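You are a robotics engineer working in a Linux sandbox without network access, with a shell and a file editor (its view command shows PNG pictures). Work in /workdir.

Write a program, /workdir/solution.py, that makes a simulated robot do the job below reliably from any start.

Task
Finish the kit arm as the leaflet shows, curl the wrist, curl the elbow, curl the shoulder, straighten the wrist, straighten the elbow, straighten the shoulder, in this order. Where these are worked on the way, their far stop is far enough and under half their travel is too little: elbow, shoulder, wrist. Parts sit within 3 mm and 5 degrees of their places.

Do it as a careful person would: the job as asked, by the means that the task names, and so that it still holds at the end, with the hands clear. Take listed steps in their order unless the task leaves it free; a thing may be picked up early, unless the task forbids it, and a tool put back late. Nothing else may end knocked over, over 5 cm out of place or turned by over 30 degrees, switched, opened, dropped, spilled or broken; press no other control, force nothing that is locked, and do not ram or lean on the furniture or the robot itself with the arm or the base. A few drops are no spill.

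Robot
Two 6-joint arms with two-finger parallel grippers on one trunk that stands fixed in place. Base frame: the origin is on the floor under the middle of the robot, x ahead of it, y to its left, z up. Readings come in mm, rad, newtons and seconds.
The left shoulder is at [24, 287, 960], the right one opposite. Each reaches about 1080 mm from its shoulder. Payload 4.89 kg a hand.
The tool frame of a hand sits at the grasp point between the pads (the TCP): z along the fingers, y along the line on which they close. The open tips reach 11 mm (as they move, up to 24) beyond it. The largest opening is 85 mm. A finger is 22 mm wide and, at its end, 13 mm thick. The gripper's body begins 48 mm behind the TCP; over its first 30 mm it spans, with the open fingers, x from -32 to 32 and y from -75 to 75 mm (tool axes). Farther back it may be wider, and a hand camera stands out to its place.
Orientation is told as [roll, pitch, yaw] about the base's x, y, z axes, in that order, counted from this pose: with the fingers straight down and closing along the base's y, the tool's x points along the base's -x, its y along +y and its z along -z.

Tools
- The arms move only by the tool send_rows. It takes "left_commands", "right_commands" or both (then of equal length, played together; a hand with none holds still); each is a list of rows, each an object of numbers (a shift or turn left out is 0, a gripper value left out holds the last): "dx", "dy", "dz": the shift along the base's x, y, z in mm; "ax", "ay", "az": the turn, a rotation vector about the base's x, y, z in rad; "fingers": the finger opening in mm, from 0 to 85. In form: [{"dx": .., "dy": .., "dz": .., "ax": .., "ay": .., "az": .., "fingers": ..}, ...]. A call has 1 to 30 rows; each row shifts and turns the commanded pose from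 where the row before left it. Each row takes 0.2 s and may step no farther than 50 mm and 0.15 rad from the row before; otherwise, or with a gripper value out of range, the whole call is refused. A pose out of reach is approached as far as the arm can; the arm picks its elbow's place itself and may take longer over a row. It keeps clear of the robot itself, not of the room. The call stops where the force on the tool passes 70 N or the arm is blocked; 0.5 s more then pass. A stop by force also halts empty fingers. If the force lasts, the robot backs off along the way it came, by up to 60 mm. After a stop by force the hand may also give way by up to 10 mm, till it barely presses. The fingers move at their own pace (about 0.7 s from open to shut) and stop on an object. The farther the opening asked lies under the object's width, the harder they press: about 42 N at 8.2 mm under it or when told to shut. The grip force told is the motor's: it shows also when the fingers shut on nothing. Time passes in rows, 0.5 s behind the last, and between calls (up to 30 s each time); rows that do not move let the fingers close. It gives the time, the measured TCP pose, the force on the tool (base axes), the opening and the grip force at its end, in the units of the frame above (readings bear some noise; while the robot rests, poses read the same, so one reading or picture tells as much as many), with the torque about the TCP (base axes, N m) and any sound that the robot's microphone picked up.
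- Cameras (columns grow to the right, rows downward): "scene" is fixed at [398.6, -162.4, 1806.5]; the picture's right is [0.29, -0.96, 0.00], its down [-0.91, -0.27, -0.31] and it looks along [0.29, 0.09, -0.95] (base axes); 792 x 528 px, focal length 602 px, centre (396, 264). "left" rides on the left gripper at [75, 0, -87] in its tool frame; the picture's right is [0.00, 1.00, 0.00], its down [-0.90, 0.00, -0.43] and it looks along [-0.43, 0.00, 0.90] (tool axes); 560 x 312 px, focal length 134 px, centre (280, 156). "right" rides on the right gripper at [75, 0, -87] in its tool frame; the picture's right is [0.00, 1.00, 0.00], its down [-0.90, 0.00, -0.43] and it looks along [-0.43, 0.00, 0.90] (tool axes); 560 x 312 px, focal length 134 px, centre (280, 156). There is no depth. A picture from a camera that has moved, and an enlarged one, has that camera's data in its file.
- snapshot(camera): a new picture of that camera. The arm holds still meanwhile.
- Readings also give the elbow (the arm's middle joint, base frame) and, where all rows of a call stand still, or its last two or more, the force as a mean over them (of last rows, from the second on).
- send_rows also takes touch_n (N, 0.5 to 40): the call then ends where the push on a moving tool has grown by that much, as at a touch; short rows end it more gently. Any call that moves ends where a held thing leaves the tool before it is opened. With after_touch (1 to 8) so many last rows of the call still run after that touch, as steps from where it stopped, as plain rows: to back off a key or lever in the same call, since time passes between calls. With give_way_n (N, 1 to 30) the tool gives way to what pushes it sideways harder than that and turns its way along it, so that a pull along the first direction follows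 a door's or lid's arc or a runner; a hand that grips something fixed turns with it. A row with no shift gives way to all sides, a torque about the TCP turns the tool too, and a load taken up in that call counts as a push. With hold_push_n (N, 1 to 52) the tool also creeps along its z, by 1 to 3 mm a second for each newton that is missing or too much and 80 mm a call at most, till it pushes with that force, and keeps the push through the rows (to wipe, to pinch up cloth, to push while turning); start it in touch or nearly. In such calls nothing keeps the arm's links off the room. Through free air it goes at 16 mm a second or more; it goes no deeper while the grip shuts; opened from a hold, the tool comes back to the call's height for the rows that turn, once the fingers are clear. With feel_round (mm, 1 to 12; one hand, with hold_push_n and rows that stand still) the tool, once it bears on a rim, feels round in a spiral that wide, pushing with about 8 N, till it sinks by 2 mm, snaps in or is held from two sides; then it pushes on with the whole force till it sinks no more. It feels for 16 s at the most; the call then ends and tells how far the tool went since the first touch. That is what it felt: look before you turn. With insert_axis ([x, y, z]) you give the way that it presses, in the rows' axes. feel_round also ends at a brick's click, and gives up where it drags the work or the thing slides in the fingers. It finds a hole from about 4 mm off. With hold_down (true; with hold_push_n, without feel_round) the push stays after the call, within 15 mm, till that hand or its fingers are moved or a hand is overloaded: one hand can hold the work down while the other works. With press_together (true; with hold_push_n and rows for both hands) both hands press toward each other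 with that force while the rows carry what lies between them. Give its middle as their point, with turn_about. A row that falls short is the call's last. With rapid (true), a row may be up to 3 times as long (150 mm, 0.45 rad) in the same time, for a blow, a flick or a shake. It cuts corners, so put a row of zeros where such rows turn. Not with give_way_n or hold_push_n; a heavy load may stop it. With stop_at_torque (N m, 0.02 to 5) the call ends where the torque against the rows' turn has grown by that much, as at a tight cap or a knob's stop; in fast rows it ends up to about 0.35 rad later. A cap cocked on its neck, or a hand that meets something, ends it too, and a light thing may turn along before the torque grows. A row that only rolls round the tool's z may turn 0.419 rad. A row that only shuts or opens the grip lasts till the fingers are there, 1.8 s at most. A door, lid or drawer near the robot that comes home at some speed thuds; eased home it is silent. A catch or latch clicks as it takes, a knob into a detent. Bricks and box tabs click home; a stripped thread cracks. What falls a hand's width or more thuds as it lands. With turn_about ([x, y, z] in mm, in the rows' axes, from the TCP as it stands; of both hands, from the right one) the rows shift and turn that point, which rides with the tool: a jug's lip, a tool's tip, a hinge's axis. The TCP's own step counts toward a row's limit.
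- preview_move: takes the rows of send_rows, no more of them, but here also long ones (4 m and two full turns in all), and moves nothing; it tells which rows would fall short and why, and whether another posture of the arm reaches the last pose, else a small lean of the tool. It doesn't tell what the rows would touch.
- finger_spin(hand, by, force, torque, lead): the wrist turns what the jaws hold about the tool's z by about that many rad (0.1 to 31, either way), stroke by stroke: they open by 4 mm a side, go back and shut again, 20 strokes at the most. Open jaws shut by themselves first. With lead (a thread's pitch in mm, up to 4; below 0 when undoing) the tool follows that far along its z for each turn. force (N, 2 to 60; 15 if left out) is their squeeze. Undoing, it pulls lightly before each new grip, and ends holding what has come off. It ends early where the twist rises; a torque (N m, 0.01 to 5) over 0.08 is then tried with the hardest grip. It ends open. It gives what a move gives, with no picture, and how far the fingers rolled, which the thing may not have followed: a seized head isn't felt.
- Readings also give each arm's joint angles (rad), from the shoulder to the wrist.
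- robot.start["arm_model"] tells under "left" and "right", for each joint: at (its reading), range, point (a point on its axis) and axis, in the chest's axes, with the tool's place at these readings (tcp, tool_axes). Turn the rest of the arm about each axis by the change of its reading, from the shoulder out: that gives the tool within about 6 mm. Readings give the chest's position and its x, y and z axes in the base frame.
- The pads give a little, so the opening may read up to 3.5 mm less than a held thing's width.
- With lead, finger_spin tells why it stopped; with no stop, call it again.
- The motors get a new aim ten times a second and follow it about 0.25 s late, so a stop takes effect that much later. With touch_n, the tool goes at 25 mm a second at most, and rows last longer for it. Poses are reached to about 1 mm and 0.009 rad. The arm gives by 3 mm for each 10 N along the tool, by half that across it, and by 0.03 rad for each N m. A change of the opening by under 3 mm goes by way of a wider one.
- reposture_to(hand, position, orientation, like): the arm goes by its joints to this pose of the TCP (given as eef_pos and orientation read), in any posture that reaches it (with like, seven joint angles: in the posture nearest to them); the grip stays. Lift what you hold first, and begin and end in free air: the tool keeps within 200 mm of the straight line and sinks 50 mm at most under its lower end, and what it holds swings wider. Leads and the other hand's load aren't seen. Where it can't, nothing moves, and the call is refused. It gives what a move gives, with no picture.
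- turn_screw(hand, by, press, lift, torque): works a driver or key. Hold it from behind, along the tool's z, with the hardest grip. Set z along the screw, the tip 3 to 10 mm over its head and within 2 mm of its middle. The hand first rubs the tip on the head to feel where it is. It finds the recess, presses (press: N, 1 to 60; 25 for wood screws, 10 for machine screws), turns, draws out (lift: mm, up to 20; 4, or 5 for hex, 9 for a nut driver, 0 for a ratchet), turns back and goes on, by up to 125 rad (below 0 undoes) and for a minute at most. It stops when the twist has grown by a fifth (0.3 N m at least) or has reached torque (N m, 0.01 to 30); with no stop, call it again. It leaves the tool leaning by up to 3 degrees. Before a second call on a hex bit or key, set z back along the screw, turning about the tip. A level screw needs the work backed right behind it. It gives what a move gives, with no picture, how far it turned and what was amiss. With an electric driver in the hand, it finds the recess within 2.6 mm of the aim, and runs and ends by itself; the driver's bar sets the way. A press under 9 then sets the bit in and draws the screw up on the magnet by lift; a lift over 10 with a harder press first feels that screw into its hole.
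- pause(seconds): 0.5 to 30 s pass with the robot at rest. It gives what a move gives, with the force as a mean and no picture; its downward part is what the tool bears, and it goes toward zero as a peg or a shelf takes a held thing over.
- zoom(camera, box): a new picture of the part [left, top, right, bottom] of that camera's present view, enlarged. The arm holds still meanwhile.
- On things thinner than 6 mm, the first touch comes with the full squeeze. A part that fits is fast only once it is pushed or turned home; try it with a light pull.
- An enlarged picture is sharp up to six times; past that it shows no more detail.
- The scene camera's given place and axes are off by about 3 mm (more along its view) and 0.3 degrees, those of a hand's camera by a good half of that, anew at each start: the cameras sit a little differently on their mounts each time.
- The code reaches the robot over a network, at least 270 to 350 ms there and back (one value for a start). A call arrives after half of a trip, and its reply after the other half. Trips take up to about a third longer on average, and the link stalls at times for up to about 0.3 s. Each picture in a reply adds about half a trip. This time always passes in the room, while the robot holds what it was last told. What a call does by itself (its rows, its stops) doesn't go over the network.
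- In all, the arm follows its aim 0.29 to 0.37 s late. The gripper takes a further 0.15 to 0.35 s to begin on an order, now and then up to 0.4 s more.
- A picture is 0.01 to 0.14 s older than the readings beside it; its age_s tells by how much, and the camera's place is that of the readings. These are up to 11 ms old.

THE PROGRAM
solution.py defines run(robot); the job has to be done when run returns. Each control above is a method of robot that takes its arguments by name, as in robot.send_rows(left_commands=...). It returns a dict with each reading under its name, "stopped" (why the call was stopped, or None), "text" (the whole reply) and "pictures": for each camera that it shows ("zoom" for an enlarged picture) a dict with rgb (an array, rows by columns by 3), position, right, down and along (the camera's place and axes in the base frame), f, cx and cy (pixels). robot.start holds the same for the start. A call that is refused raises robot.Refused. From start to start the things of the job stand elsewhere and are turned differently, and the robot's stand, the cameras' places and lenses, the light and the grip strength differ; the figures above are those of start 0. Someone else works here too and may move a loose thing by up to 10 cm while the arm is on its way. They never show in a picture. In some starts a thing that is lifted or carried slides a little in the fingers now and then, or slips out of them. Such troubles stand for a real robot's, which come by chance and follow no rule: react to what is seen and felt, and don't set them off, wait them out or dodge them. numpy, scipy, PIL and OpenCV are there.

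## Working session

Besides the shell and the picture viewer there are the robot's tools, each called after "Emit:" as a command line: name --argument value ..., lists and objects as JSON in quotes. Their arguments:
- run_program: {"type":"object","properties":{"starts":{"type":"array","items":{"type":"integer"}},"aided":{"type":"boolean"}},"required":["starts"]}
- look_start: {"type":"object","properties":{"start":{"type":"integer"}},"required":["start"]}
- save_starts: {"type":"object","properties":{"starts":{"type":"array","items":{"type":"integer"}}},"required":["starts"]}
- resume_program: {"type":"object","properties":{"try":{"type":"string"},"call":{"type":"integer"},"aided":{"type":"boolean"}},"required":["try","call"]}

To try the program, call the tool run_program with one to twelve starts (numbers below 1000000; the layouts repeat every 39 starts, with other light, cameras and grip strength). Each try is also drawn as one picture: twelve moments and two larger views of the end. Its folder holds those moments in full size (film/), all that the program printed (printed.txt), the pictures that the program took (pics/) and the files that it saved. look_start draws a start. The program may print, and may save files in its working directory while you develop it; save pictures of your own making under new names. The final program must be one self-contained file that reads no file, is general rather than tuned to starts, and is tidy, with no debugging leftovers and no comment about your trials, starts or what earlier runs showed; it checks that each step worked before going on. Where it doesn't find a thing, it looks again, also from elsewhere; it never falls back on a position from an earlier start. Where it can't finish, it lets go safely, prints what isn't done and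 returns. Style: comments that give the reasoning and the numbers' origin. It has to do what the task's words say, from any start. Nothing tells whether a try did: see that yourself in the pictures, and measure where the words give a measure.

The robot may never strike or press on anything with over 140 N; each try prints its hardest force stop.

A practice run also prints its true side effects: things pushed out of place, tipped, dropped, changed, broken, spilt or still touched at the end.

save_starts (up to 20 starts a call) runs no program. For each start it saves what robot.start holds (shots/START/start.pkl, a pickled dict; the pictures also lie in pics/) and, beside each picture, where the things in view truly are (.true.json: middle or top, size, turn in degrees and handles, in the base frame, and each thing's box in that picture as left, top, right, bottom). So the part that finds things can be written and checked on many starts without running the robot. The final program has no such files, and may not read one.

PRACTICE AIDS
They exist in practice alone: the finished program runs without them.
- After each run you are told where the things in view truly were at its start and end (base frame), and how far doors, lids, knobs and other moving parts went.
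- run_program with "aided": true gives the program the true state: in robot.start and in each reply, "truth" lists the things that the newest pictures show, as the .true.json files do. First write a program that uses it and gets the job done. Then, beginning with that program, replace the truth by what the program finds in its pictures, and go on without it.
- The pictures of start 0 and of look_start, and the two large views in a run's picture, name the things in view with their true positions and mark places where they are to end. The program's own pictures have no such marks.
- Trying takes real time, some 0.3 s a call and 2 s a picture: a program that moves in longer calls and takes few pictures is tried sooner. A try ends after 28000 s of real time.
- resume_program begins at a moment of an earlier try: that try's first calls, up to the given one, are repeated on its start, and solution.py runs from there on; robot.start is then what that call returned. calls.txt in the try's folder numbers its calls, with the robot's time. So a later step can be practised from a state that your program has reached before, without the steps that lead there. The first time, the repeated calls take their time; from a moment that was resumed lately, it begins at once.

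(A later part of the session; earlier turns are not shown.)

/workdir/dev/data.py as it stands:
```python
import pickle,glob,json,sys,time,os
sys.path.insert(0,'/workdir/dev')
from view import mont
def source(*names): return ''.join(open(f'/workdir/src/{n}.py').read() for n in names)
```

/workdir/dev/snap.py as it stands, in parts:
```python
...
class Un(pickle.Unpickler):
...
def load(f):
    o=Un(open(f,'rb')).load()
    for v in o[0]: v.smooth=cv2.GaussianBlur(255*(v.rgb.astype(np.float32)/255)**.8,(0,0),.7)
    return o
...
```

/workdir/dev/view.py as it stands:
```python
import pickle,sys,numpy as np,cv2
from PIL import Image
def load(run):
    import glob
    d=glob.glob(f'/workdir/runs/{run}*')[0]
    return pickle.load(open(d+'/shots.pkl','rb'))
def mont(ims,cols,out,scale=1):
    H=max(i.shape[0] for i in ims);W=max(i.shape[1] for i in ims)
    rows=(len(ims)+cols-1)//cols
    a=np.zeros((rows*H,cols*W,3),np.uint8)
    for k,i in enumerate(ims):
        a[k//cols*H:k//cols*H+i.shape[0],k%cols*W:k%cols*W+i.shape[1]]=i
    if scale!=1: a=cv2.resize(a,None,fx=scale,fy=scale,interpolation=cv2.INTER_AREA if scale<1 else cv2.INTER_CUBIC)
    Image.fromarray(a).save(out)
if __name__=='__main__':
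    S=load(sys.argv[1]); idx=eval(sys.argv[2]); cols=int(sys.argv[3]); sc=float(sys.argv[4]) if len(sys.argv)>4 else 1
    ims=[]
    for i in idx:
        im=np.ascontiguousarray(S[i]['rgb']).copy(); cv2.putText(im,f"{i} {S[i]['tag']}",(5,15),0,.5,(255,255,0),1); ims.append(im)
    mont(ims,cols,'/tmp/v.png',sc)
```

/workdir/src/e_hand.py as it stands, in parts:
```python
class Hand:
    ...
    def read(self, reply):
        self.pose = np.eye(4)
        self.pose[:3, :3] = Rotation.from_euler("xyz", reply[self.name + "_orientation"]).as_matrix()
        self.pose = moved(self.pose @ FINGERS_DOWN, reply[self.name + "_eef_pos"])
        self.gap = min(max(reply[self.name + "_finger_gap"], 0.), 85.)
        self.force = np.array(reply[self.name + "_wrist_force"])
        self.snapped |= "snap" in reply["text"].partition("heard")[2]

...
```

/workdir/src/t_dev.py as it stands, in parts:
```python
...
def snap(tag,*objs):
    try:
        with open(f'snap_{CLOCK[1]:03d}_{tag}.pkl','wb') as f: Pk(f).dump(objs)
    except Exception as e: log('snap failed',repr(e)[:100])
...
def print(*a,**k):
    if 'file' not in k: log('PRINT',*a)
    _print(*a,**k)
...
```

```bash
cd /workdir; cat src/t_dev.py; cat dev/snap.py dev/lg.sh dev/ov.py dev/edit.py dev/build.sh; ls runs; ls runs/017_start0 | head -30
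```

```text
# ======== development wrapper (not part of the final program)
import pickle, time, sys, traceback, io
LOG=[None]; TRUTH={}; CLOCK=[0,0]; NOV=[0]; JOB=[None]; LAST={}
NAMES={'battery':'green battery pack','servo board':'black servo board','receiver':'red receiver stick','claw servo':'purple claw servo','claw':'white claw'}
def log(*a):
    if LOG[0] is None: LOG[0]=open('log.txt','w')
    print(f'[{CLOCK[1]} {CLOCK[0]:.0f}s]',*a,file=LOG[0],flush=True)
def fmt(T): return ' '.join(f'{v:.1f}' for v in T[:3,3])+' | '+' '.join(f'{v:.1f}' for v in Rotation.from_matrix(T[:3,:3]).as_rotvec(degrees=True))
def versus(p):
    t=TRUTH.get(NAMES.get(getattr(p,'name','')))
    if not t: return ''
    W=p.world(); m=carry(W,p.shape.middle); y=math.degrees(math.atan2(W[1,0],W[0,0]))
    return f"err {np.round(m-t['centre'],1)} yaw {((y-t['yaw']+90)%180-90):.1f} tilt {math.degrees(math.acos(np.clip(W[2,2],-1,1))):.0f}/{t.get('tilt')}"
def overlay(view,things,tag):
    im=(255*(view.rgb/255.)**.7).astype(np.uint8); k=840/im.shape[1]; im=cv2.resize(im,None,fx=k,fy=k,interpolation=cv2.INTER_CUBIC)
    for t in things:
        e=Edges(t,view,list(things),.4)
        if not e.count: continue
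        for q,o,w in zip(view.project(e.points)[0],e.offsets,e.trust):
            x,y=(q*k).astype(int); im[y:y+2,x:x+2]=(0,255,0) if abs(o)<max(1,.3*e.scale) and w>.2 else (255,0,0) if w>.2 else (0,0,255)
    cv2.putText(im,f'{NOV[0]} {tag}',(5,20),0,.6,(255,255,0),2)
    cv2.imwrite(f'ov_{NOV[0]:03d}.jpg',im[...,::-1]); NOV[0]+=1
class Spy:
    def __init__(s,r): s.r=r; s.start=r.start; s.Refused=r.Refused
    def __getattr__(s,n):
        def call(**k):
            r=getattr(s.r,n)(**k); CLOCK[1]+=1; CLOCK[0]=r.get('t',CLOCK[0])
            for t in r.get('truth',[]): TRUTH[t['name']]=t
            if n=='send_rows':
                h='left' if 'left_commands' in k else 'right'; rows=k[h+'_commands']
                extra=[l for l in r['text'].split('\n') if not l.startswith(('t:','left_','right_','chest','left joints','right joints','truth'))]
                log('    .',h[0],len(rows),{a:b for a,b in k.items() if 'commands' not in a} or '',rows[0].get('fingers',''),r[h+'_eef_pos'],'F',r[h+'_wrist_force'],'T',r[h+'_ft_torque'],'gap',r[h+'_finger_gap'],r[h+'_grip_force'],r['stopped'] or '',' '.join(extra)[:200])
            return r
        return call
SHAPES={k:v for k,v in list(globals().items()) if isinstance(v,Shape)}
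class Pk(pickle.Pickler):
    def persistent_id(s,o):
        if isinstance(o,Shape):
            for k,v in SHAPES.items():
                if v is o: return k
        if isinstance(o,type) and globals().get(o.__name__) is o and o.__module__==Thing.__module__: return o.__name__
        if isinstance(o,Spy): return 'robot'
        if isinstance(o,list) and len(o)>500: return 'list'
        if isinstance(o,dict) and 'cx' in o: return 'lens'
        if isinstance(o,np.ndarray) and o.dtype==np.float32 and o.ndim==3: return 'smooth'
def snap(tag,*objs):
    try:
        with open(f'snap_{CLOCK[1]:03d}_{tag}.pkl','wb') as f: Pk(f).dump(objs)
    except Exception as e: log('snap failed',repr(e)[:100])
_look=Camera.look
def look(s,*a):
    v=_look(s,*a); LAST['views']=LAST.get('views',[])+[v]; return v
Camera.look=look
_fit=fit
def fit(things,views,free,others=(),reach=2.):
    r=_fit(things,views,free,others,reach); LAST['share']=r; LAST['things']=things; return r
_search=Job.search
def search(s,part,views,area,rests,*a,**k):
    t=time.time(); r=_search(s,part,views,area,rests,*a,**k)
    if k.get('keep')!=2: log('  search',part.name,f'{time.time()-t:.1f}s',[(round(float(m),2),*carry(s.kit.pose@p,part.shape.middle).round().astype(int).tolist(),round(float(p[2,2]),1)) for m,p in r[:4]],'true',TRUTH.get(NAMES[part.name],{}).get('centre'))
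    return r
Job.search=search
def wrap(name,after,draw=False):
    f=getattr(Job,name)
    def g(s,*a,**k):
        LAST['views']=[]; t=time.process_time(); mine=LAST['views']; r=err=None; n0=NOV[0]; before=[(x,x.pose,x.parent) for x in [s.kit,s.hand.camera,*s.links,*s.parts]]
        try:
            r=f(s,*a,**k); return r
        except Exception as e:
            err=e; raise
        finally:
            try:
                if draw and LAST['views']:
                    things=s.seen()+[p for p in [s.hand.load,*a] if isinstance(p,Part) and p not in s.seen()]
                    things=list(dict.fromkeys(things+[t for t in LAST.get('things',[]) if not t.screened]))
                    for v in LAST['views'][-6:]: overlay(v,things,name+' '+' '.join(getattr(x,'name','') for x in a if hasattr(x,'name')))
                    snap(name,LAST['views'],things,s.kit,s.hand,before,s.parts,s.links,a,dict(TRUTH),getattr(s,'backdrop',None) if name in('locate','changed_areas') else None)
                    LAST['views']=[]
                log(name,*[x.name for x in a if hasattr(x,'name')],'->',f'FAIL {err!r}' if err else '',after(s,r,*a) if not(err and not draw) else '',f'share {LAST.get("share",0):.2f} ov{n0}-{NOV[0]-1}' if draw else '',f'cpu {time.process_time()-t:.0f}')
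            except Exception: log(traceback.format_exc())
    setattr(Job,name,g)
def kit_text(s,*a):
    t=TRUTH.get('shoulder'); return f"kit {fmt(s.kit.pose)} true {t and t['pivot']} cam {fmt(inv(s.hand.camera.told)@s.hand.camera.pose)}"
def plan_text(s,r,part):
    g=r[0]; tl=[round(math.degrees(math.acos(np.clip(-(T@g.pose)[2,2],-1,1)))) for T in (part.world(),r[1])]
    hold=(inv(g.pose)@shift(z=part.grip_height))[:3,3]
    return f"{g.hand.name} w{g.width:.0f}/{g.opening:.0f} t{tl} h{tip_reach(g.width)-hold[2]:.1f}/{hold[0]:.0f}{' REGRIP' if r[2] is None else ''}"
def angles(s,*a): return 'angles '+' '.join(f"{l.angle/DEG:.1f}/{TRUTH.get(l.name,{}).get('now')}" for l in s.links)
wrap('find_kit',kit_text,True); wrap('survey',kit_text,True)
wrap('take_stock',lambda s,r:'; '.join(f'{p.name} {p.known} {versus(p)}' for p in s.parts),True)
wrap('changed_areas',lambda s,r:str([carry(s.kit.pose,[*np.mean(a,1),0])[:2].round().tolist() for _,a in r]),True)
wrap('inspect',lambda s,r,p,*a:f'{r} {versus(p)}',True); wrap('locate',lambda s,r,p:versus(p),True)
wrap('confirm',lambda s,r,p:f'{r} {versus(p)}',True); wrap('plan',plan_text)
wrap('approach',lambda *a:''); wrap('press',lambda s,r,p,seat:f'{fmt(inv(seat)@p.world())} snapped {s.hand.snapped}')
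wrap('pick_up',lambda s,r,p,g:LAST.update(held=p.pose) or f'gap {s.hand.gap}')
wrap('measure_load',lambda s,r,*a:f"moved {fmt(inv(LAST['held'])@s.hand.load.pose)} {versus(s.hand.load)} {angles(s)} kit {fmt(s.kit.pose)}",True)
wrap('press_home',lambda s,r,p,seat:f'{r} at {fmt(inv(seat)@p.world())}')
wrap('check_seat',lambda s,r,p,c:f'{r} at {fmt(inv(min(p.seats,key=lambda q:norm(q-p.pose)))@p.pose)} {versus(p)}',True)
wrap('measure_arm',angles,True); wrap('swing',angles); wrap('free_hand',lambda *a:''); wrap('mount',lambda *a:''); wrap('set_down',lambda *a:'')
_pb=plan_bend
def plan_bend(hands,link,goal,things):
    r=_pb(hands,link,goal,things)
    if r: log(f"  bend plan {link.name} {r[0].hand.name} w{r[0].width:.0f} to {r[1]/DEG:.0f} z={np.round(r[0].pose[:3,2],2)}")
    return r
_print=print
def print(*a,**k):
    if 'file' not in k: log('PRINT',*a)
    _print(*a,**k)
_run=run
def run(robot):
    for t in robot.start.get('truth',[]): TRUTH[t['name']]=t
    t=time.time()
    try: _run(Spy(robot))
    except Exception: log(traceback.format_exc()); raise
    finally: log(f'real {time.time()-t:.0f} cpu {time.process_time():.0f}')
import pickle,sys,glob,time,warnings
warnings.simplefilter('ignore')
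sys.path.insert(0,'/workdir/dev')
from data import source
from view import mont
exec(source('a_frames','b_shapes','c_vision','c2_scan','d_arm','e_hand','f_plan','g_job'))
class Un(pickle.Unpickler):
    def persistent_load(s,k):
        return None if k in('robot','list','lens','smooth') else globals()[k]
def load(f):
    o=Un(open(f,'rb')).load()
    for v in o[0]: v.smooth=cv2.GaussianBlur(255*(v.rgb.astype(np.float32)/255)**.8,(0,0),.7)
    return o
def fmt(T): return ' '.join(f'{v:.1f}' for v in T[:3,3])+' | '+' '.join(f'{v:.2f}' for v in Rotation.from_matrix(T[:3,:3]).as_rotvec(degrees=True))
def overlay(view,things,tag='',w=840):
    im=(255*(view.rgb/255.)**.7).astype(np.uint8); k=w/im.shape[1]; im=cv2.resize(im,None,fx=k,fy=k,interpolation=cv2.INTER_CUBIC)
    for t in things:
        e=Edges(t,view,list(things),.4)
        if not e.count: continue
        for q,o,wt in zip(view.project(e.points)[0],e.offsets,e.trust):
            x,y=(q*k).astype(int); im[y:y+2,x:x+2]=(0,255,0) if abs(o)<max(1,.3*e.scale) and wt>.2 else (255,0,0) if wt>.2 else (0,0,255)
    cv2.putText(im,tag,(5,20),0,.6,(255,255,0),2)
    return im
import json,os
def old_load(f):
    """snapshots whose views were not stored"""
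    d=os.path.dirname(f); n=int(os.path.basename(f).split('_')[1])
    views,things,kit,hand=Un(open(f,'rb')).load()
    zs=[int(l.split()[0]) for l in open(d+'/calls.txt') if 'zoom' in l]; fs=sorted(glob.glob(d+'/pics/*zoom.png'))
    sel=[p for z,p in zip(zs,fs) if z<=n][-len(views):]; out=[]; p0=hand.pose
    for p in sel:
        j=json.load(open(p[:-3]+'json')); j['rgb']=cv2.imread(p)[...,::-1].copy()
        hand.pose=Camera.told_place(j)@inv(hand.camera.told); out.append(View(j,hand.camera))
    hand.pose=p0
    return out,things,kit,hand
#!/bin/bash
# lg.sh RUNGLOB [all]
for d in /workdir/runs/$1*; do echo "== $d"; if [ -n "$2" ]; then cut -c1-260 $d/log.txt; else grep -v '^\[[0-9 s]*\]     \.' $d/log.txt | cut -c1-300; fi; done
import sys,glob,cv2,numpy as np
sys.path.insert(0,'/workdir/dev')
from view import mont
d=glob.glob(f'/workdir/runs/{sys.argv[1]}*')[0]
fs=sorted(glob.glob(d+'/ov_*.jpg'))
if len(sys.argv)>2 and sys.argv[2]!='all': fs=[fs[i] for i in eval(sys.argv[2]) if i<len(fs)]
cols=int(sys.argv[3]) if len(sys.argv)>3 else 3
ims=[cv2.imread(f)[...,::-1] for f in fs]
ims=[cv2.resize(i,(840,int(840*i.shape[0]/i.shape[1])))[:560] if i.shape[1]!=840 else i for i in ims]
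mont(ims,cols,'/tmp/v.png',float(sys.argv[4]) if len(sys.argv)>4 else min(1,2000/840/cols))
def sub(f,a,b,n=1):
    s=open(f).read(); assert s.count(a)>=1,(f,a); assert n!=1 or s.count(a)==1,(f,a,s.count(a)); open(f,'w').write(s.replace(a,b))
def block(f,start,end,new):
    s=open(f).read(); a=s.index(start); b=s.index(end,a+1) if end else len(s); open(f,'w').write(s[:a]+new+s[b:])
A='/workdir/src/a_frames.py'; B='/workdir/src/b_shapes.py'; C='/workdir/src/c_vision.py'; S='/workdir/src/c2_scan.py'; D='/workdir/src/d_arm.py'
H='/workdir/src/e_hand.py'; G='/workdir/src/g_job.py'; P='/workdir/src/f_plan.py'; T='/workdir/src/t_dev.py'
#!/bin/bash
cd /workdir/src; cat a_frames.py b_shapes.py c_vision.py c2_scan.py d_arm.py e_hand.py f_plan.py g_job.py "$@" > ../solution.py
002_start0
004_start12
005_start12
006_start12
007_start12
008_start12
009_start12
010_start12
011_start12
011_start51
012_start51
013_start0
013_start1
013_start10
013_start11
013_start2
013_start3
013_start4
013_start5
013_start6
013_start7
013_start8
013_start9
014_start7
015_start2
016_start10
016_start2
017_start0
017_start1
017_start10
017_start11
017_start12
017_start15
017_start4
017_start7
calls.txt
film
film.png
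log.txt
ov_000.jpg
ov_001.jpg
ov_002.jpg
ov_003.jpg
ov_004.jpg
ov_005.jpg
ov_006.jpg
ov_007.jpg
ov_008.jpg
ov_009.jpg
ov_010.jpg
ov_011.jpg
ov_012.jpg
ov_013.jpg
ov_014.jpg
ov_015.jpg
ov_016.jpg
ov_017.jpg
ov_018.jpg
ov_019.jpg
ov_020.jpg
ov_021.jpg
ov_022.jpg
ov_023.jpg
ov_024.jpg
ov_025.jpg
```

```bash
cd /workdir; dev/lg.sh 017_start7 | grep -v 'search\|approach' | cut -c1-220 | head -80
```

```text
== /workdir/runs/017_start7
[5 6s] find_kit ->  kit 748.0 -36.7 740.6 | 0.0 -0.0 -45.1 true [748.0, -41.0, 827.0] cam 0.0 0.0 0.0 | -0.0 0.0 -0.0 share 0.31 ov0-2 cpu 5
[12 6s] take_stock ->  battery True err [ 0.1  4.4 -0.9] yaw -0.1 tilt 0/0; servo board True err [ 0.6  4.7 -1.1] yaw -0.1 tilt 0/0; receiver True err [ 0.3  4.2 -1.9] yaw 0.1 tilt 0/0; claw servo True err [-0.4  5.  -1.
[12 6s] plan battery ->  left w68/80 t[10, 10] h7.0/0  cpu 1
[21 54s] survey ->  kit 748.8 -41.6 741.5 | 0.0 -0.0 -45.0 true [748.0, -41.0, 827.0] cam 1.4 -0.2 2.5 | 0.0 -0.1 -0.1 share 0.79 ov9-14 cpu 6
[21 54s] plan battery ->  left w68/80 t[10, 10] h7.0/0  cpu 1
[24 67s] confirm battery ->  True err [ 0.6 -1.   0.1] yaw -0.1 tilt 0/0 share 0.06 ov15-15 cpu 1
[31 83s] pick_up battery ->  gap 67.8  cpu 0
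[34 92s] measure_load ->  moved -0.0 0.9 0.2 | -0.9 -0.0 -0.0 err [ 1.2  0.3 -0.7] yaw 0.1 tilt 1/0 angles 0.0/0.0 0.0/0.0 0.0/0.0 kit 748.9 -40.9 741.5 | -0.0 -0.0 -45.0 share 0.80 ov16-16 cpu 1
[43 105s] press battery ->  0.4 0.1 2.0 | -0.0 0.1 0.1 snapped False  cpu 0
[43 105s] press_home battery ->  True at 0.4 0.1 2.0 | -0.0 0.1 0.1  cpu 0
[46 109s] check_seat battery left ->  True at 0.1 0.3 -0.1 | -0.8 -0.0 0.0 err [0.4 0.8 0.4] yaw 0.0 tilt 1/0 share 0.82 ov17-17 cpu 0
[46 109s] mount battery ->    cpu 11
[46 109s] plan servo board ->  left w60/72 t[0, 0] h5.0/0  cpu 1
[48 113s] confirm servo board ->  True err [ 1.2  0.4 -0. ] yaw -0.1 tilt 0/0 share 0.10 ov18-18 cpu 1
[53 126s] pick_up servo board ->  gap 60.1  cpu 0
[56 136s] measure_load ->  moved 0.1 -0.1 0.2 | 0.1 -0.1 -0.4 err [ 0.8 -1.2 -0.3] yaw 0.5 tilt 0/0 angles 0.0/0.0 0.0/0.0 0.0/0.0 kit 748.8 -42.1 741.5 | -0.0 -0.0 -45.1 share 0.70 ov19-19 cpu 1
[67 152s] press servo board ->  -0.2 -1.5 -0.2 | -0.2 0.0 0.1 snapped True  cpu 0
[67 152s] press_home servo board ->  True at -0.2 -1.5 -0.2 | -0.2 0.0 0.1  cpu 0
[70 156s] check_seat servo board left ->  True at 0.0 0.0 0.0 | 0.0 0.0 0.0 err [ 0.7 -1.3 -0.1] yaw -0.0 tilt 0/0 share 0.70 ov20-20 cpu 0
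[70 156s] mount servo board ->    cpu 4
[70 156s] plan receiver ->  left w36/48 t[0, 0] h5.0/0  cpu 1
[72 166s] confirm receiver ->  True err [ 0.7 -0.5 -1.1] yaw 0.0 tilt 0/0 share 0.13 ov21-21 cpu 1
[78 179s] pick_up receiver ->  gap 36.0  cpu 0
[79 184s] PRINT the left hand was stopped: stopped in row 15 (left hand): the held thing left the tool; the commanded pose is now the measured one
[82 190s] free_hand ->    cpu 0
[90 194s] changed_areas ->  [[800.0, 56.0], [711.0, 73.0], [654.0, 134.0], [853.0, 9.0], [641.0, 3.0], [522.0, -104.0]] share 0.13 ov22-27 cpu 1
[94 209s] inspect receiver ->  True err [ 0.7 -0.4 -2.7] yaw 0.4 tilt 2/0 share 0.56 ov28-29 cpu 8
[94 209s] locate receiver ->  err [ 0.7 -0.4 -2.7] yaw 0.4 tilt 2/0 share 0.56 ov22-29 cpu 10
[94 209s] plan receiver ->  left w36/48 t[20, 20] h4.0/7  cpu 1
[96 220s] confirm receiver ->  False err [ -1.3 -69.4  -2.7] yaw 5.4 tilt 2/0 share 0.04 ov30-30 cpu 1
[96 220s] PRINT the receiver is no longer where it was
[96 220s] free_hand ->    cpu 0
[104 226s] changed_areas ->  [[800.0, 56.0], [711.0, 73.0], [654.0, 135.0], [853.0, 9.0], [522.0, -104.0], [643.0, 71.0]] share 0.04 ov31-36 cpu 1
[108 240s] inspect receiver ->  True err [ 0.7 -0.3 -2.2] yaw 0.4 tilt 2/0 share 0.54 ov37-38 cpu 9
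[108 240s] locate receiver ->  err [ 0.7 -0.3 -2.2] yaw 0.4 tilt 2/0 share 0.54 ov31-38 cpu 11
[108 240s] plan receiver ->  left w16/28 t[2, 0] h5.0/0  cpu 0
[110 253s] confirm receiver ->  True err [ 0.1 -0.1 -2.4] yaw 0.6 tilt 2/0 share 0.10 ov39-39 cpu 1
[115 266s] pick_up receiver ->  gap 16.1  cpu 0
[119 276s] measure_load servo board ->  moved -1.5 0.0 -0.4 | -0.3 8.3 -0.0 err [ 1.9 -0.4 -2.3] yaw -0.1 tilt 9/3 angles 0.0/0.0 0.0/0.0 0.0/0.0 kit 749.5 -41.5 741.5 | -0.0 -0.0 -45.1 share 0.50 ov40-40 cpu 1
[131 294s] press receiver ->  -0.4 -1.0 0.6 | 0.0 -0.1 0.1 snapped False  cpu 0
[140 308s] press receiver ->  -0.1 -1.2 -0.5 | -0.1 0.2 0.1 snapped False  cpu 0
[140 308s] press_home receiver ->  False at -0.1 -1.2 -0.5 | -0.1 0.2 0.1  cpu 0
[142 310s] measure_load servo board ->  moved -2.1 0.1 -0.8 | -0.3 9.4 0.1 err [ 1.7 -0.6 -2. ] yaw 0.2 tilt 1/7 angles 0.0/0.0 0.0/0.0 0.0/0.0 kit 749.3 -41.4 741.5 | -0.0 -0.0 -45.1 share 0.64 ov41-41 cpu 1
[151 324s] press receiver ->  -2.9 0.0 5.8 | 0.2 -0.1 -0.3 snapped False  cpu 0
[152 330s] press_home receiver ->  False at -3.5 -2.0 6.5 | 1.4 0.1 0.0  cpu 0
[154 332s] measure_load servo board ->  moved -2.6 0.0 -0.7 | -0.6 10.7 0.2 err [ 1.6  0.6 -2.1] yaw -0.1 tilt 2/7 angles 0.0/0.0 0.0/0.0 0.0/0.0 kit 749.2 -41.2 741.5 | -0.0 -0.0 -45.1 share 0.63 ov42-42 cpu 1
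[163 346s] press receiver ->  0.1 -0.3 3.1 | -0.3 0.3 0.1 snapped False  cpu 0
[169 355s] press receiver ->  -0.0 -0.2 2.0 | -0.2 0.3 0.1 snapped True  cpu 0
[169 355s] press_home receiver ->  True at -0.0 -0.2 2.0 | -0.2 0.3 0.1  cpu 0
[172 359s] check_seat receiver left ->  True at 0.0 0.0 0.0 | 0.0 0.0 0.0 err [ 0.7 -0.9 -4.3] yaw -0.1 tilt 0/8 share 0.48 ov43-43 cpu 0
[172 359s] mount receiver ->    cpu 32
[172 359s] plan claw servo ->  left w12/24 t[0, 0] h9.0/0  cpu 0
[174 364s] confirm claw servo ->  True err [ 0.9  0.1 -1. ] yaw -0.1 tilt 0/0 share 0.19 ov44-44 cpu 1
[181 379s] pick_up claw servo ->  gap 11.9  cpu 0
[184 387s] measure_load wrist ->  moved 1.0 -0.0 0.1 | 0.0 -0.4 0.0 err [ 0.6 -0.5 -0.8] yaw 0.0 tilt 0/0 angles 0.1/0.0 -0.0/0.0 -0.6/0.0 kit 748.2 -41.4 741.5 | -0.0 0.0 -45.1 share 0.60 ov45-45 cpu 1
[192 400s] press claw servo ->  0.9 0.3 -0.6 | 0.0 -0.1 -0.4 snapped True  cpu 0
[192 400s] press_home claw servo ->  True at 0.9 0.3 -0.6 | 0.0 -0.1 -0.4  cpu 0
[195 404s] check_seat claw servo left ->  True at 0.0 0.0 0.0 | 0.0 0.0 0.0 err [ 0.1 -0.7 -0.4] yaw 0.9 tilt 0/0 share 0.67 ov46-46 cpu 1
[195 404s] mount claw servo ->    cpu 4
[195 404s] plan claw ->  left w19/31 t[10, 10] h12.0/-0  cpu 0
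[198 415s] confirm claw ->  True err [ 1.5 -1.  -0.9] yaw -0.5 tilt 0/0 share 0.17 ov47-47 cpu 1
[204 429s] pick_up claw ->  gap 19.2  cpu 0
[207 436s] measure_load claw servo ->  moved -2.0 -0.3 -2.3 | -0.1 10.0 -0.2 err [ 1.1 -0.3 -3.8] yaw 0.6 tilt 11/1 angles -0.4/0.1 1.5/0.0 1.1/0.0 kit 749.4 -41.7 741.5 | -0.0 0.0 -45.1 share 0.54 ov48-48 cpu 1
[221 457s] press claw ->  0.9 -0.5 6.5 | -0.1 0.2 0.0 snapped False  cpu 0
[221 457s] press_home claw ->  False at 0.9 -0.5 6.5 | -0.1 0.2 0.0  cpu 0
[223 459s] measure_load claw servo ->  moved -2.6 -0.5 -1.5 | -0.4 10.1 -0.4 err [ 0.7 -1.1 -2.7] yaw -0.2 tilt 2/8 angles -0.5/0.0 1.4/0.0 1.1/0.0 kit 749.3 -41.5 741.5 | -0.0 0.0 -45.0 share 0.54 ov49-49 cpu 1
[236 481s] press claw ->  -1.7 -1.1 -1.3 | 0.2 0.3 0.2 snapped False  cpu 0
[241 489s] press claw ->  -1.6 -2.0 -2.3 | -0.1 0.4 0.3 snapped True  cpu 0
[241 489s] press_home claw ->  True at -1.6 -2.0 -2.3 | -0.1 0.4 0.3  cpu 0
[244 494s] check_seat claw left ->  True at 0.0 0.0 0.0 | 0.0 0.0 0.0 err [ 1.  -1.  -0.6] yaw -0.0 tilt 1/1 share 0.60 ov50-50 cpu 0
[244 494s] mount claw ->    cpu 6
[247 500s] measure_arm ->  angles 0.2/0.4 1.0/0.8 -0.2/0.0 share 0.78 ov51-52 cpu 3
[247 500s]   bend plan wrist left w30 to 50 z=[ 1.  0. -0.]
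[254 522s] swing wrist ->  angles 0.2/0.3 1.0/3.8 50.0/50.0  cpu 1
[257 526s] measure_arm ->  angles 0.0/0.3 4.3/3.8 49.5/50.0 share 0.70 ov53-54 cpu 2
[257 526s]   bend plan elbow left w19 to 80 z=[ 0.87  0.   -0.5 ]
[266 551s] swing elbow ->  angles 0.0/1.9 80.0/80.0 49.5/50.0  cpu 1
[269 554s] measure_arm ->  angles 1.4/1.9 80.4/80.0 49.8/50.0 share 0.51 ov55-56 cpu 3
[269 554s]   bend plan shoulder left w26 to 30 z=[ 0.94  0.   -0.34]
```

```bash
cd /workdir; dev/lg.sh 017_start4 | grep -v 'search\|approach' | cut -c1-220 | head -90
```

```text
== /workdir/runs/017_start4
[5 6s] find_kit ->  kit 817.9 -114.8 737.8 | -0.0 0.0 -44.8 true [819.0, -112.0, 827.0] cam 0.0 -0.0 0.0 | -0.0 -0.0 0.0 share 0.26 ov0-2 cpu 5
[12 6s] take_stock ->  battery True err [-1.8 -2.8 -3.7] yaw -0.2 tilt 0/0; servo board True err [-1.7 -3.2 -3.8] yaw 0.3 tilt 0/0; receiver True err [-1.9 -2.1 -4.6] yaw 0.6 tilt 0/0; claw servo True err [-1.8 -3.  -4.5
[12 6s] plan battery ->  left w37/49 t[10, 10] h12.0/0 REGRIP  cpu 1
[21 57s] survey ->  kit 818.7 -112.8 741.6 | -0.0 -0.0 -45.0 true [819.0, -112.0, 827.0] cam -0.1 1.1 2.6 | -0.1 0.0 0.0 share 0.83 ov9-14 cpu 6
[21 57s] plan battery ->  left w37/49 t[10, 10] h12.0/0 REGRIP  cpu 1
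[23 64s] confirm battery ->  True err [ 0.7 -0.5  0.4] yaw -0.4 tilt 0/0 share 0.09 ov15-15 cpu 1
[28 77s] pick_up battery ->  gap 36.8  cpu 0
[30 82s] measure_load ->  moved 0.6 -0.1 -0.2 | -0.2 -0.7 -0.2 err [-0.5 -2.6  0.1] yaw 0.1 tilt 1/1 angles 0.0/0.0 0.0/0.0 0.0/0.0 kit 818.9 -112.9 741.6 | -0.0 -0.0 -45.0 share 0.83 ov16-16 cpu 1
[34 92s] set_down battery ->    cpu 1
[34 92s] plan battery ->  left w68/80 t[30, 30] h4.0/7  cpu 2
[36 98s] confirm battery ->  True err [ 1.7 -0.8  0.7] yaw 0.2 tilt 0/0 share 0.07 ov17-17 cpu 1
[41 110s] pick_up battery ->  gap 67.9  cpu 0
[44 118s] measure_load ->  moved 0.0 -1.6 -0.1 | -0.1 -0.0 0.2 err [ 0.4 -0.8  0.3] yaw 0.0 tilt 0/0 angles 0.0/0.0 0.0/0.0 0.0/0.0 kit 819.9 -112.6 741.6 | -0.0 -0.0 -45.0 share 0.76 ov18-18 cpu 1
[52 130s] press battery ->  -0.4 -0.9 0.6 | -0.1 -0.2 -0.2 snapped False  cpu 0
[52 130s] press_home battery ->  True at -0.4 -0.9 0.6 | -0.1 -0.2 -0.2  cpu 0
[55 134s] check_seat battery left ->  True at -0.3 0.4 0.6 | 0.5 -0.0 -0.2 err [ 1.3 -0.8  1.1] yaw -0.2 tilt 0/0 share 0.87 ov19-19 cpu 0
[55 134s] mount battery ->    cpu 14
[55 134s] plan servo board ->  left w60/72 t[10, 10] h5.0/0  cpu 1
[57 139s] confirm servo board ->  True err [ 0.8 -0.4 -0.1] yaw 0.0 tilt 0/0 share 0.08 ov20-20 cpu 1
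[62 152s] pick_up servo board ->  gap 60.1  cpu 0
[65 161s] measure_load ->  moved 0.0 0.2 0.3 | -0.4 0.3 0.0 err [-1.3 -1.5  0.1] yaw -0.3 tilt 0/0 angles 0.0/0.0 0.0/0.0 0.0/0.0 kit 817.8 -113.0 741.6 | -0.0 -0.0 -45.0 share 0.71 ov21-21 cpu 1
[76 177s] press servo board ->  -1.2 -0.1 -0.5 | -0.1 0.0 -0.1 snapped True  cpu 0
[76 177s] press_home servo board ->  True at -1.2 -0.1 -0.5 | -0.1 0.0 -0.1  cpu 0
[79 181s] check_seat servo board left ->  True at 0.0 0.0 0.0 | 0.0 0.0 0.0 err [-0.9 -1.5  0. ] yaw -0.0 tilt 0/0 share 0.76 ov22-22 cpu 0
[79 181s] mount servo board ->    cpu 4
[79 181s] plan receiver ->  left w36/48 t[10, 10] h7.0/4  cpu 0
[81 187s] confirm receiver ->  True err [ 0.9  0.2 -0.9] yaw 0.2 tilt 0/0 share 0.13 ov23-23 cpu 1
[81 187s] plan receiver ->  left w36/48 t[10, 10] h7.0/4  cpu 0
[83 190s] confirm receiver ->  True err [ 0.8  0.1 -0.9] yaw 0.3 tilt 0/0 share 0.18 ov24-24 cpu 1
[89 204s] pick_up receiver ->  gap 35.9  cpu 0
[92 208s] measure_load servo board ->  moved 0.0 0.2 0.3 | -0.2 -0.1 0.1 err [ 0.7 -0.8 -0.1] yaw 0.1 tilt 0/0 angles 0.0/0.0 0.0/0.0 0.0/0.0 kit 819.8 -112.7 741.6 | -0.0 -0.0 -44.8 share 0.81 ov25-25 cpu 1
[103 224s] press receiver ->  -0.4 0.8 1.4 | -0.1 -0.9 -0.0 snapped False  cpu 0
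[109 234s] press receiver ->  -0.0 0.6 0.7 | -0.1 -1.0 0.0 snapped True  cpu 0
[109 234s] press_home receiver ->  True at -0.0 0.6 0.7 | -0.1 -1.0 0.0  cpu 0
[112 238s] check_seat receiver left ->  True at 0.0 0.0 0.0 | 0.0 0.0 0.0 err [ 0.6 -0.7 -1.2] yaw 0.1 tilt 0/2 share 0.35 ov26-26 cpu 0
[112 238s] mount receiver ->    cpu 3
[112 238s] plan claw servo ->  right w12/24 t[0, 0] h9.0/0  cpu 0
[122 265s] survey ->  kit 820.9 -112.4 741.6 | -0.0 -0.0 -45.0 true [819.0, -112.0, 827.0] cam 0.8 -2.3 -0.1 | 0.1 -0.2 0.2 share 0.81 ov27-32 cpu 6
[124 270s] confirm claw servo ->  True err [ 2.2 -1.9 -0.9] yaw -0.2 tilt 0/0 share 0.09 ov33-33 cpu 1
[124 270s] plan claw servo ->  right w12/24 t[0, 0] h9.0/0  cpu 1
[126 274s] confirm claw servo ->  True err [ 2.4 -2.  -1. ] yaw -0.3 tilt 0/0 share 0.16 ov34-34 cpu 1
[134 289s] pick_up claw servo ->  gap 11.8  cpu 0
[138 302s] measure_load wrist -> FAIL Trouble('the claw servo does not hang in the fingers as it should') moved 5.2 -0.1 0.8 | 0.9 -20.1 0.3 err [ 5.3  3.2 -1.2] yaw 0.3 tilt 20/0 angles 1.0/0.0 -0.6/0.0 -0.4/0.0 kit 822
[138 302s] PRINT the claw servo does not hang in the fingers as it should
[141 312s] measure_load -> FAIL Trouble('the claw servo does not hang in the fingers as it should') moved 5.0 0.1 1.0 | 1.4 -19.9 0.2 err [-1.5 -3.9  0.7] yaw 0.5 tilt 1/20 angles 1.0/0.0 -0.6/0.0 -0.4/0.0 kit 822.2 -111
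[141 312s] set_down claw servo -> FAIL Trouble('the claw servo does not hang in the fingers as it should')   cpu 1
[141 312s] PRINT the claw servo does not hang in the fingers as it should
[145 324s] free_hand ->    cpu 1
[152 329s] changed_areas ->  [[885.0, -38.0], [694.0, -44.0], [902.0, 79.0], [614.0, -128.0], [849.0, 159.0]] share 0.31 ov37-42 cpu 1
[156 343s] inspect claw servo ->  True err [ 2.7  0.1 -5.9] yaw -0.3 tilt 2/0 share 0.32 ov43-44 cpu 8
[156 343s] locate claw servo ->  err [ 2.7  0.1 -5.9] yaw -0.3 tilt 2/0 share 0.32 ov37-44 cpu 11
[156 343s] plan claw servo ->  right w12/24 t[2, 0] h9.0/0  cpu 0
[158 354s] confirm claw servo ->  True err [ 3.2  0.8 -5.8] yaw -0.5 tilt 2/0 share 0.07 ov45-45 cpu 1
[166 371s] pick_up claw servo ->  gap 12.5  cpu 0
[169 377s] measure_load wrist ->  moved -1.3 0.0 2.8 | -0.3 3.8 0.0 err [ 1.7  0.5 -3.1] yaw 0.5 tilt 4/1 angles 0.3/0.0 -0.8/0.0 0.4/0.0 kit 819.5 -112.8 741.6 | -0.0 -0.0 -45.2 share 0.69 ov46-46 cpu 1
[182 396s] press claw servo ->  -0.1 0.9 0.6 | -0.0 0.3 0.0 snapped False  cpu 0
[187 405s] press claw servo ->  0.3 0.9 -0.3 | -0.0 0.2 0.1 snapped True  cpu 0
[187 405s] press_home claw servo ->  True at 0.3 0.9 -0.3 | -0.0 0.2 0.1  cpu 0
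[190 408s] check_seat claw servo right ->  True at 0.0 0.0 0.0 | 0.0 0.0 0.0 err [ 2.1  0.9 -0.3] yaw -0.2 tilt 1/3 share 0.37 ov47-47 cpu 1
[190 408s] mount claw servo ->    cpu 25
[190 408s] plan claw ->  right w19/31 t[10, 9] h12.0/-0  cpu 1
[192 416s] confirm claw ->  True err [ 1.6  0.7 -1.7] yaw -0.0 tilt 0/0 share 0.28 ov48-48 cpu 1
[192 416s] plan claw ->  right w19/31 t[10, 9] h12.0/-0  cpu 0
[194 419s] confirm claw ->  True err [ 1.5  0.4 -1.9] yaw 0.1 tilt 0/0 share 0.24 ov49-49 cpu 1
[199 431s] pick_up claw ->  gap 18.7  cpu 0
[202 439s] measure_load claw servo ->  moved -0.3 -0.0 1.2 | -0.0 0.4 0.1 err [ 3.3 -0.4 -0.4] yaw 0.1 tilt 1/1 angles 0.4/0.2 -0.4/0.3 0.2/2.8 kit 820.8 -112.2 741.6 | -0.0 -0.0 -45.1 share 0.73 ov50-50 cpu 1
[211 454s] press claw ->  0.4 -0.1 7.2 | -0.3 0.2 -0.2 snapped True  cpu 0
[211 454s] press_home claw ->  True at 0.4 -0.1 7.2 | -0.3 0.2 -0.2  cpu 0
[214 457s] check_seat claw right ->  True at 0.0 0.0 0.0 | 0.0 0.0 0.0 err [-121.1    6.9  287.5] yaw 87.0 tilt 3/91 share 0.39 ov51-51 cpu 1
[214 457s] mount claw ->    cpu 6
[217 463s] measure_arm ->  angles 0.3/0.1 -0.2/0.1 3.4/2.7 share 0.75 ov52-53 cpu 2
[217 463s]   bend plan wrist left w30 to 50 z=[0.98 0.   0.17]
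[229 496s] swing wrist ->  angles 0.3/0.0 -0.2/0.1 50.0/48.4  cpu 0
[232 499s] measure_arm ->  angles -0.0/0.0 1.9/0.1 36.9/48.4 share 0.74 ov54-55 cpu 3
[232 499s]   bend plan wrist left w30 to 50 z=[ 0.98  0.   -0.17]
[243 524s] swing wrist ->  angles -0.0/0.0 1.9/1.6 50.0/50.0  cpu 0
[246 527s] measure_arm ->  angles -0.0/0.0 1.9/1.6 49.1/50.0 share 0.78 ov56-57 cpu 2
[246 527s]   bend plan elbow left w19 to 80 z=[ 0.87  0.   -0.5 ]
[255 553s] swing elbow ->  angles -0.0/1.9 80.0/72.3 49.1/50.0  cpu 1
[258 557s] measure_arm ->  angles 2.1/1.9 71.4/72.3 50.6/50.0 share 0.59 ov58-59 cpu 3
[258 557s]   bend plan elbow right w33 to 80 z=[-0.   -0.64 -0.77]
[268 585s] swing elbow ->  angles 2.1/3.2 80.0/80.0 50.6/50.0  cpu 0
[271 589s] measure_arm ->  angles 3.1/3.2 76.9/80.0 47.5/50.0 share 0.56 ov60-61 cpu 3
[271 589s]   bend plan elbow right w33 to 80 z=[-0.   -0.64 -0.77]
[280 613s] swing elbow ->  angles 3.1/4.2 80.0/80.0 47.5/50.0  cpu 0
[283 617s] measure_arm ->  angles 3.9/4.2 80.3/80.0 50.2/50.0 share 0.50 ov62-63 cpu 4
[283 617s]   bend plan shoulder right w26 to 30 z=[ 0.87  0.   -0.5 ]
[294 643s] swing shoulder ->  angles 30.0/30.0 80.3/80.0 50.2/50.0  cpu 0
[297 646s] measure_arm ->  angles 29.7/30.0 80.3/80.0 49.5/50.0 share 0.70 ov64-65 cpu 3
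```

```bash
cd /workdir; cat > dev/tr.py <<'E'
exec(open('/workdir/dev/snap.py').read())
d=glob.glob('/workdir/runs/'+sys.argv[1])[0]
names=sys.argv[2].split(',')
for f in sorted(glob.glob(d+'/snap_*.pkl')):
    o=Un(open(f,'rb')).load(); T=o[8]
    print(os.path.basename(f)[5:-4].ljust(22),' | '.join(f"{np.round(t['centre']).astype(int).tolist()} y{t.get('yaw')} t{t.get('tilt')}" for n in names for k,t in T.items() if n in k and 'centre' in t))
E
python dev/tr.py 017_start7 board,receiver | sed -n 5,24p; dev/lg.sh 017_start7 all | sed -n '/^\[115 /,/^\[172 /p' | cut -c1-200
```

```text
034_measure_load       [713, 68, 751] y52.0 t0 | [521, -110, 750] y-66.0 t0
046_check_seat         [713, 68, 751] y52.0 t0 | [521, -110, 750] y-66.0 t0
048_confirm            [713, 68, 751] y52.0 t0 | [521, -110, 750] y-66.0 t0
056_measure_load       [795, 55, 783] y-136.0 t0 | [521, -110, 750] y-66.0 t0
070_check_seat         [798, 58, 763] y-135.0 t0 | [521, -110, 750] y-66.0 t0
072_confirm            [798, 58, 763] y-135.0 t0 | [521, -110, 750] y-66.0 t0
090_changed_areas      [798, 58, 763] y-135.0 t0 | [642, -2, 750] y-106.0 t0
094_inspect            [798, 58, 763] y-135.0 t0 | [642, -2, 750] y-106.0 t0
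096_confirm            [798, 58, 763] y-135.0 t0 | [644, 67, 750] y-111.0 t0
104_changed_areas      [798, 58, 763] y-135.0 t0 | [644, 67, 750] y-111.0 t0
108_inspect            [798, 58, 763] y-135.0 t0 | [644, 67, 750] y-111.0 t0
110_confirm            [798, 58, 763] y-135.0 t0 | [644, 67, 750] y-111.0 t0
119_measure_load       [798, 58, 763] y-135.0 t0 | [795, 55, 798] y45.0 t3
142_measure_load       [800, 59, 786] y-135.0 t0 | [796, 56, 799] y45.0 t7
154_measure_load       [799, 57, 784] y-136.0 t2 | [795, 53, 797] y45.0 t7
172_check_seat         [797, 57, 766] y-135.0 t8 | [794, 54, 778] y45.0 t8
174_confirm            [797, 57, 766] y-135.0 t8 | [794, 54, 778] y45.0 t8
184_measure_load       [797, 57, 766] y-135.0 t8 | [794, 54, 778] y45.0 t8
195_check_seat         [797, 57, 766] y-135.0 t8 | [794, 54, 778] y45.0 t8
198_confirm            [797, 57, 766] y-135.0 t8 | [794, 54, 778] y45.0 t8
[115 266s]     . l 13 {'touch_n': 8}  [644.4, 68.1, 832.7] F [0.2, -0.4, 0.0] T [0.01, 0.02, -0.01] gap 16.1 26.7  
[115 266s] pick_up receiver ->  gap 16.1  cpu 0
[116 273s]     . l 30   [795.8, 54.8, 833.3] F [-0.3, 0.8, 0.7] T [-0.03, 0.03, -0.04] gap 16.1 26.9  
[117 274s]     . l 1   [795.7, 54.8, 833.2] F [0.4, 0.2, -0.5] T [0.03, 0.03, -0.03] gap 16.1 26.8  
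[118 276s]     . l 4   [794.8, 54.2, 817.8] F [0.7, -1.2, -1.0] T [0.01, 0.0, 0.0] gap 16.1 26.3  
[119 276s] measure_load servo board ->  moved -1.5 0.0 -0.4 | -0.3 8.3 -0.0 err [ 1.9 -0.4 -2.3] yaw -0.1 tilt 9/3 angles 0.0/0.0 0.0/0.0 0.0/0.0 kit 749.5 -41.5 741.5 | -0.0 -0.0 -45.1 share 0.50 ov4
[120 279s]     . l 3   [797.8, 56.8, 806.9] F [0.1, 0.1, -0.6] T [0.0, -0.03, 0.0] gap 16.1 27.0  
[121 280s]     . l 1   [796.3, 55.7, 805.2] F [0.2, 0.6, 0.7] T [0.05, 0.0, -0.02] gap 16.1 26.9  
[122 281s]     . l 1   [797.2, 55.1, 805.3] F [-0.8, -0.7, 0.2] T [0.02, 0.01, 0.01] gap 16.1 26.6  
[123 283s]     . l 2   [797.1, 55.1, 802.4] F [-0.9, -0.3, 1.0] T [0.01, 0.04, 0.02] gap 16.1 26.9  
[124 284s]     . l 2   [796.4, 55.7, 800.1] F [-2.3, 2.7, 1.0] T [0.06, 0.07, -0.02] gap 16.1 26.9  
[125 286s]     . l 2   [796.3, 55.8, 798.6] F [-3.8, 2.4, 3.5] T [0.05, 0.1, -0.01] gap 16.1 26.8  
[126 287s]     . l 2   [796.5, 56.0, 797.7] F [-4.8, 3.5, 7.9] T [0.08, 0.12, -0.02] gap 16.1 27.0  
[127 288s]     . l 2   [796.4, 56.2, 797.0] F [-5.6, 3.0, 11.3] T [0.14, 0.11, -0.02] gap 16.1 27.1  
[128 290s]     . l 2   [796.3, 56.3, 796.6] F [-7.2, 3.7, 17.1] T [0.16, 0.18, 0.0] gap 16.1 27.0  
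[129 291s]     . l 2   [796.3, 56.2, 796.3] F [-11.0, 3.2, 23.1] T [0.14, 0.24, 0.05] gap 16.1 26.4  
[130 292s]     . l 2   [796.3, 56.2, 796.3] F [-11.4, 3.6, 28.0] T [0.2, 0.33, 0.06] gap 16.2 26.7  
[131 294s]     . l 1   [796.3, 56.3, 796.3] F [-3.7, 1.8, 5.0] T [0.1, 0.1, 0.0] gap 16.2 27.0  
[131 294s] press receiver ->  -0.4 -1.0 0.6 | 0.0 -0.1 0.1 snapped False  cpu 0
[132 296s]     . l 3  21.2 [796.2, 56.3, 796.3] F [0.4, -0.7, -0.6] T [-0.03, -0.01, 0.01] gap 21.4 0.0  
[133 297s]     . l 1   [796.8, 55.6, 797.3] F [0.1, -0.1, -0.5] T [0.01, -0.02, 0.0] gap 21.4 0.1  
[134 299s]     . l 3  0.0 [796.4, 56.2, 797.3] F [-2.5, 2.5, 0.0] T [0.02, 0.03, 0.01] gap 16.1 27.0  
[135 301s]     . l 2   [796.4, 56.2, 797.3] F [-5.0, 1.1, 7.3] T [0.02, 0.14, 0.02] gap 16.1 27.2  
[136 302s]     . l 2   [796.4, 56.2, 797.1] F [-5.1, 3.1, 10.9] T [0.07, 0.16, 0.0] gap 16.1 26.9  
[137 304s]     . l 2   [796.4, 56.1, 796.8] F [-7.0, 3.1, 15.9] T [0.1, 0.2, -0.01] gap 16.1 26.9  
[138 305s]     . l 2   [796.2, 56.0, 796.3] F [-8.8, 3.4, 21.3] T [0.14, 0.25, 0.07] gap 16.1 27.0  
[139 306s]     . l 2   [796.2, 56.0, 796.2] F [-9.7, 4.5, 27.4] T [0.29, 0.24, 0.03] gap 16.1 27.1  
[140 308s]     . l 1   [796.1, 56.0, 796.2] F [-2.0, 1.6, 2.8] T [0.19, 0.16, -0.01] gap 16.3 26.3  
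[140 308s] press receiver ->  -0.1 -1.2 -0.5 | -0.1 0.2 0.1 snapped False  cpu 0
[140 308s] press_home receiver ->  False at -0.1 -1.2 -0.5 | -0.1 0.2 0.1  cpu 0
[141 310s]     . l 5   [798.0, 57.1, 820.0] F [0.9, -0.3, -0.7] T [0.02, -0.03, -0.03] gap 16.3 27.4  heard: pop
[142 310s] measure_load servo board ->  moved -2.1 0.1 -0.8 | -0.3 9.4 0.1 err [ 1.7 -0.6 -2. ] yaw 0.2 tilt 1/7 angles 0.0/0.0 0.0/0.0 0.0/0.0 kit 749.3 -41.4 741.5 | -0.0 -0.0 -45.1 share 0.64 ov41-
[143 313s]     . l 3   [798.2, 58.8, 806.6] F [-0.3, 0.4, -0.9] T [0.01, 0.03, 0.01] gap 16.3 27.2  
[144 314s]     . l 1   [798.0, 57.4, 806.6] F [-0.1, 0.0, -0.6] T [-0.03, -0.01, 0.0] gap 16.3 27.0  
[145 316s]     . l 2   [797.7, 57.9, 803.7] F [-2.1, 2.0, -0.8] T [0.06, 0.09, -0.03] gap 16.3 26.9  
[146 317s]     . l 2   [797.9, 57.5, 802.8] F [-3.7, 3.4, 5.0] T [0.18, 0.12, 0.06] gap 16.3 27.3  
[147 318s]     . l 2   [798.5, 57.1, 802.3] F [-2.1, 0.9, 8.1] T [0.15, 0.01, 0.04] gap 16.3 27.3  
[148 320s]     . l 2   [798.6, 57.1, 802.1] F [-4.4, 1.3, 13.1] T [0.17, 0.05, 0.01] gap 16.3 26.5  
[149 321s]     . l 2   [798.5, 57.2, 802.0] F [-6.3, 1.6, 18.3] T [0.19, 0.1, 0.01] gap 16.3 26.7  
[150 322s]     . l 2   [798.5, 57.3, 801.8] F [-7.7, 3.3, 25.0] T [0.2, 0.1, -0.06] gap 16.9 26.9  
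[151 324s]     . l 1   [798.6, 57.6, 802.0] F [-0.4, 1.5, 2.9] T [0.02, -0.03, -0.05] gap 16.9 26.5  
[151 324s] press receiver ->  -2.9 0.0 5.8 | 0.2 -0.1 -0.3 snapped False  cpu 0
[152 330s]     . l 3 {'hold_push_n': 10, 'feel_round': 3, 'insert_axis': [-7.730234265199989e-10, -5.3398501585907525e-09, -0.9999999999999977]}  [797.0, 59.8, 802.7] F [-0.5, -0.9, 0.5] T [0.01, 0.02
[152 330s] press_home receiver ->  False at -3.5 -2.0 6.5 | 1.4 0.1 0.0  cpu 0
[153 332s]     . l 4   [796.8, 55.4, 817.7] F [0.2, 1.1, -0.8] T [0.01, -0.01, 0.0] gap 16.9 26.9  
[154 332s] measure_load servo board ->  moved -2.6 0.0 -0.7 | -0.6 10.7 0.2 err [ 1.6  0.6 -2.1] yaw -0.1 tilt 2/7 angles 0.0/0.0 0.0/0.0 0.0/0.0 kit 749.2 -41.2 741.5 | -0.0 -0.0 -45.1 share 0.63 ov4
[155 335s]     . l 3   [794.8, 54.9, 806.1] F [-0.4, 0.1, -0.5] T [-0.01, 0.03, -0.02] gap 16.9 27.1  
[156 336s]     . l 2   [794.9, 55.0, 803.1] F [0.4, 0.5, -0.6] T [-0.04, -0.02, -0.01] gap 16.9 27.5  
[157 338s]     . l 2   [794.8, 55.2, 802.3] F [-1.1, -0.2, 3.9] T [-0.12, 0.05, -0.06] gap 16.9 26.9  
[158 339s]     . l 2   [795.3, 55.3, 801.9] F [-1.4, 1.2, 9.5] T [-0.07, 0.08, 0.02] gap 16.9 26.6  
[159 340s]     . l 2   [795.9, 55.8, 799.3] F [0.3, 2.5, 9.9] T [0.07, -0.07, 0.01] gap 16.1 27.0  
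[160 342s]     . l 2   [795.9, 55.7, 799.3] F [-0.8, 4.6, 14.5] T [0.12, -0.02, 0.03] gap 16.1 25.9  
[161 343s]     . l 2   [795.9, 55.6, 799.2] F [-2.9, 4.9, 20.6] T [0.17, 0.06, 0.1] gap 16.1 26.7  
[162 344s]     . l 2   [796.1, 55.7, 799.1] F [-5.0, 3.2, 25.6] T [0.16, 0.11, 0.11] gap 16.1 26.6  
[163 346s]     . l 1   [796.1, 55.8, 799.2] F [2.7, 2.0, 4.2] T [0.13, -0.13, 0.06] gap 16.1 26.5  
[163 346s] press receiver ->  0.1 -0.3 3.1 | -0.3 0.3 0.1 snapped False  cpu 0
[164 348s]     . l 3  21.1 [796.0, 55.9, 799.6] F [0.6, 0.3, 0.0] T [-0.03, -0.01, -0.02] gap 21.2 0.1  
[165 349s]     . l 1   [794.9, 54.8, 801.8] F [-0.6, -0.3, -0.2] T [-0.02, 0.04, 0.0] gap 21.2 0.0  
[166 351s]     . l 3  0.0 [794.8, 55.1, 801.9] F [0.4, 0.4, 0.3] T [0.01, 0.0, -0.01] gap 16.1 26.6  
[167 352s]     . l 2   [794.9, 55.0, 801.8] F [-1.5, 0.9, 5.5] T [0.04, 0.05, 0.03] gap 16.1 26.7  
[168 354s]     . l 2   [794.8, 55.1, 800.8] F [-2.6, 0.3, 10.0] T [0.0, 0.1, 0.04] gap 16.1 26.1  heard: snap
[169 355s]     . l 1   [794.9, 55.2, 800.8] F [-0.9, 0.8, 2.7] T [-0.02, 0.02, 0.01] gap 16.1 26.9  
[169 355s] press receiver ->  -0.0 -0.2 2.0 | -0.2 0.3 0.1 snapped True  cpu 0
[169 355s] press_home receiver ->  True at -0.0 -0.2 2.0 | -0.2 0.3 0.1  cpu 0
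[170 357s]     . l 3  28.0 [795.0, 55.0, 799.6] F [-0.3, 0.7, 0.4] T [0.01, -0.01, -0.01] gap 28.0 0.1  
[171 359s]     . l 4   [802.1, 61.7, 853.8] F [0.3, 0.2, 0.8] T [-0.02, 0.0, 0.01] gap 28.0 0.0  
[172 359s] check_seat receiver left ->  True at 0.0 0.0 0.0 | 0.0 0.0 0.0 err [ 0.7 -0.9 -4.3] yaw -0.1 tilt 0/8 share 0.48 ov43-43 cpu 0
```

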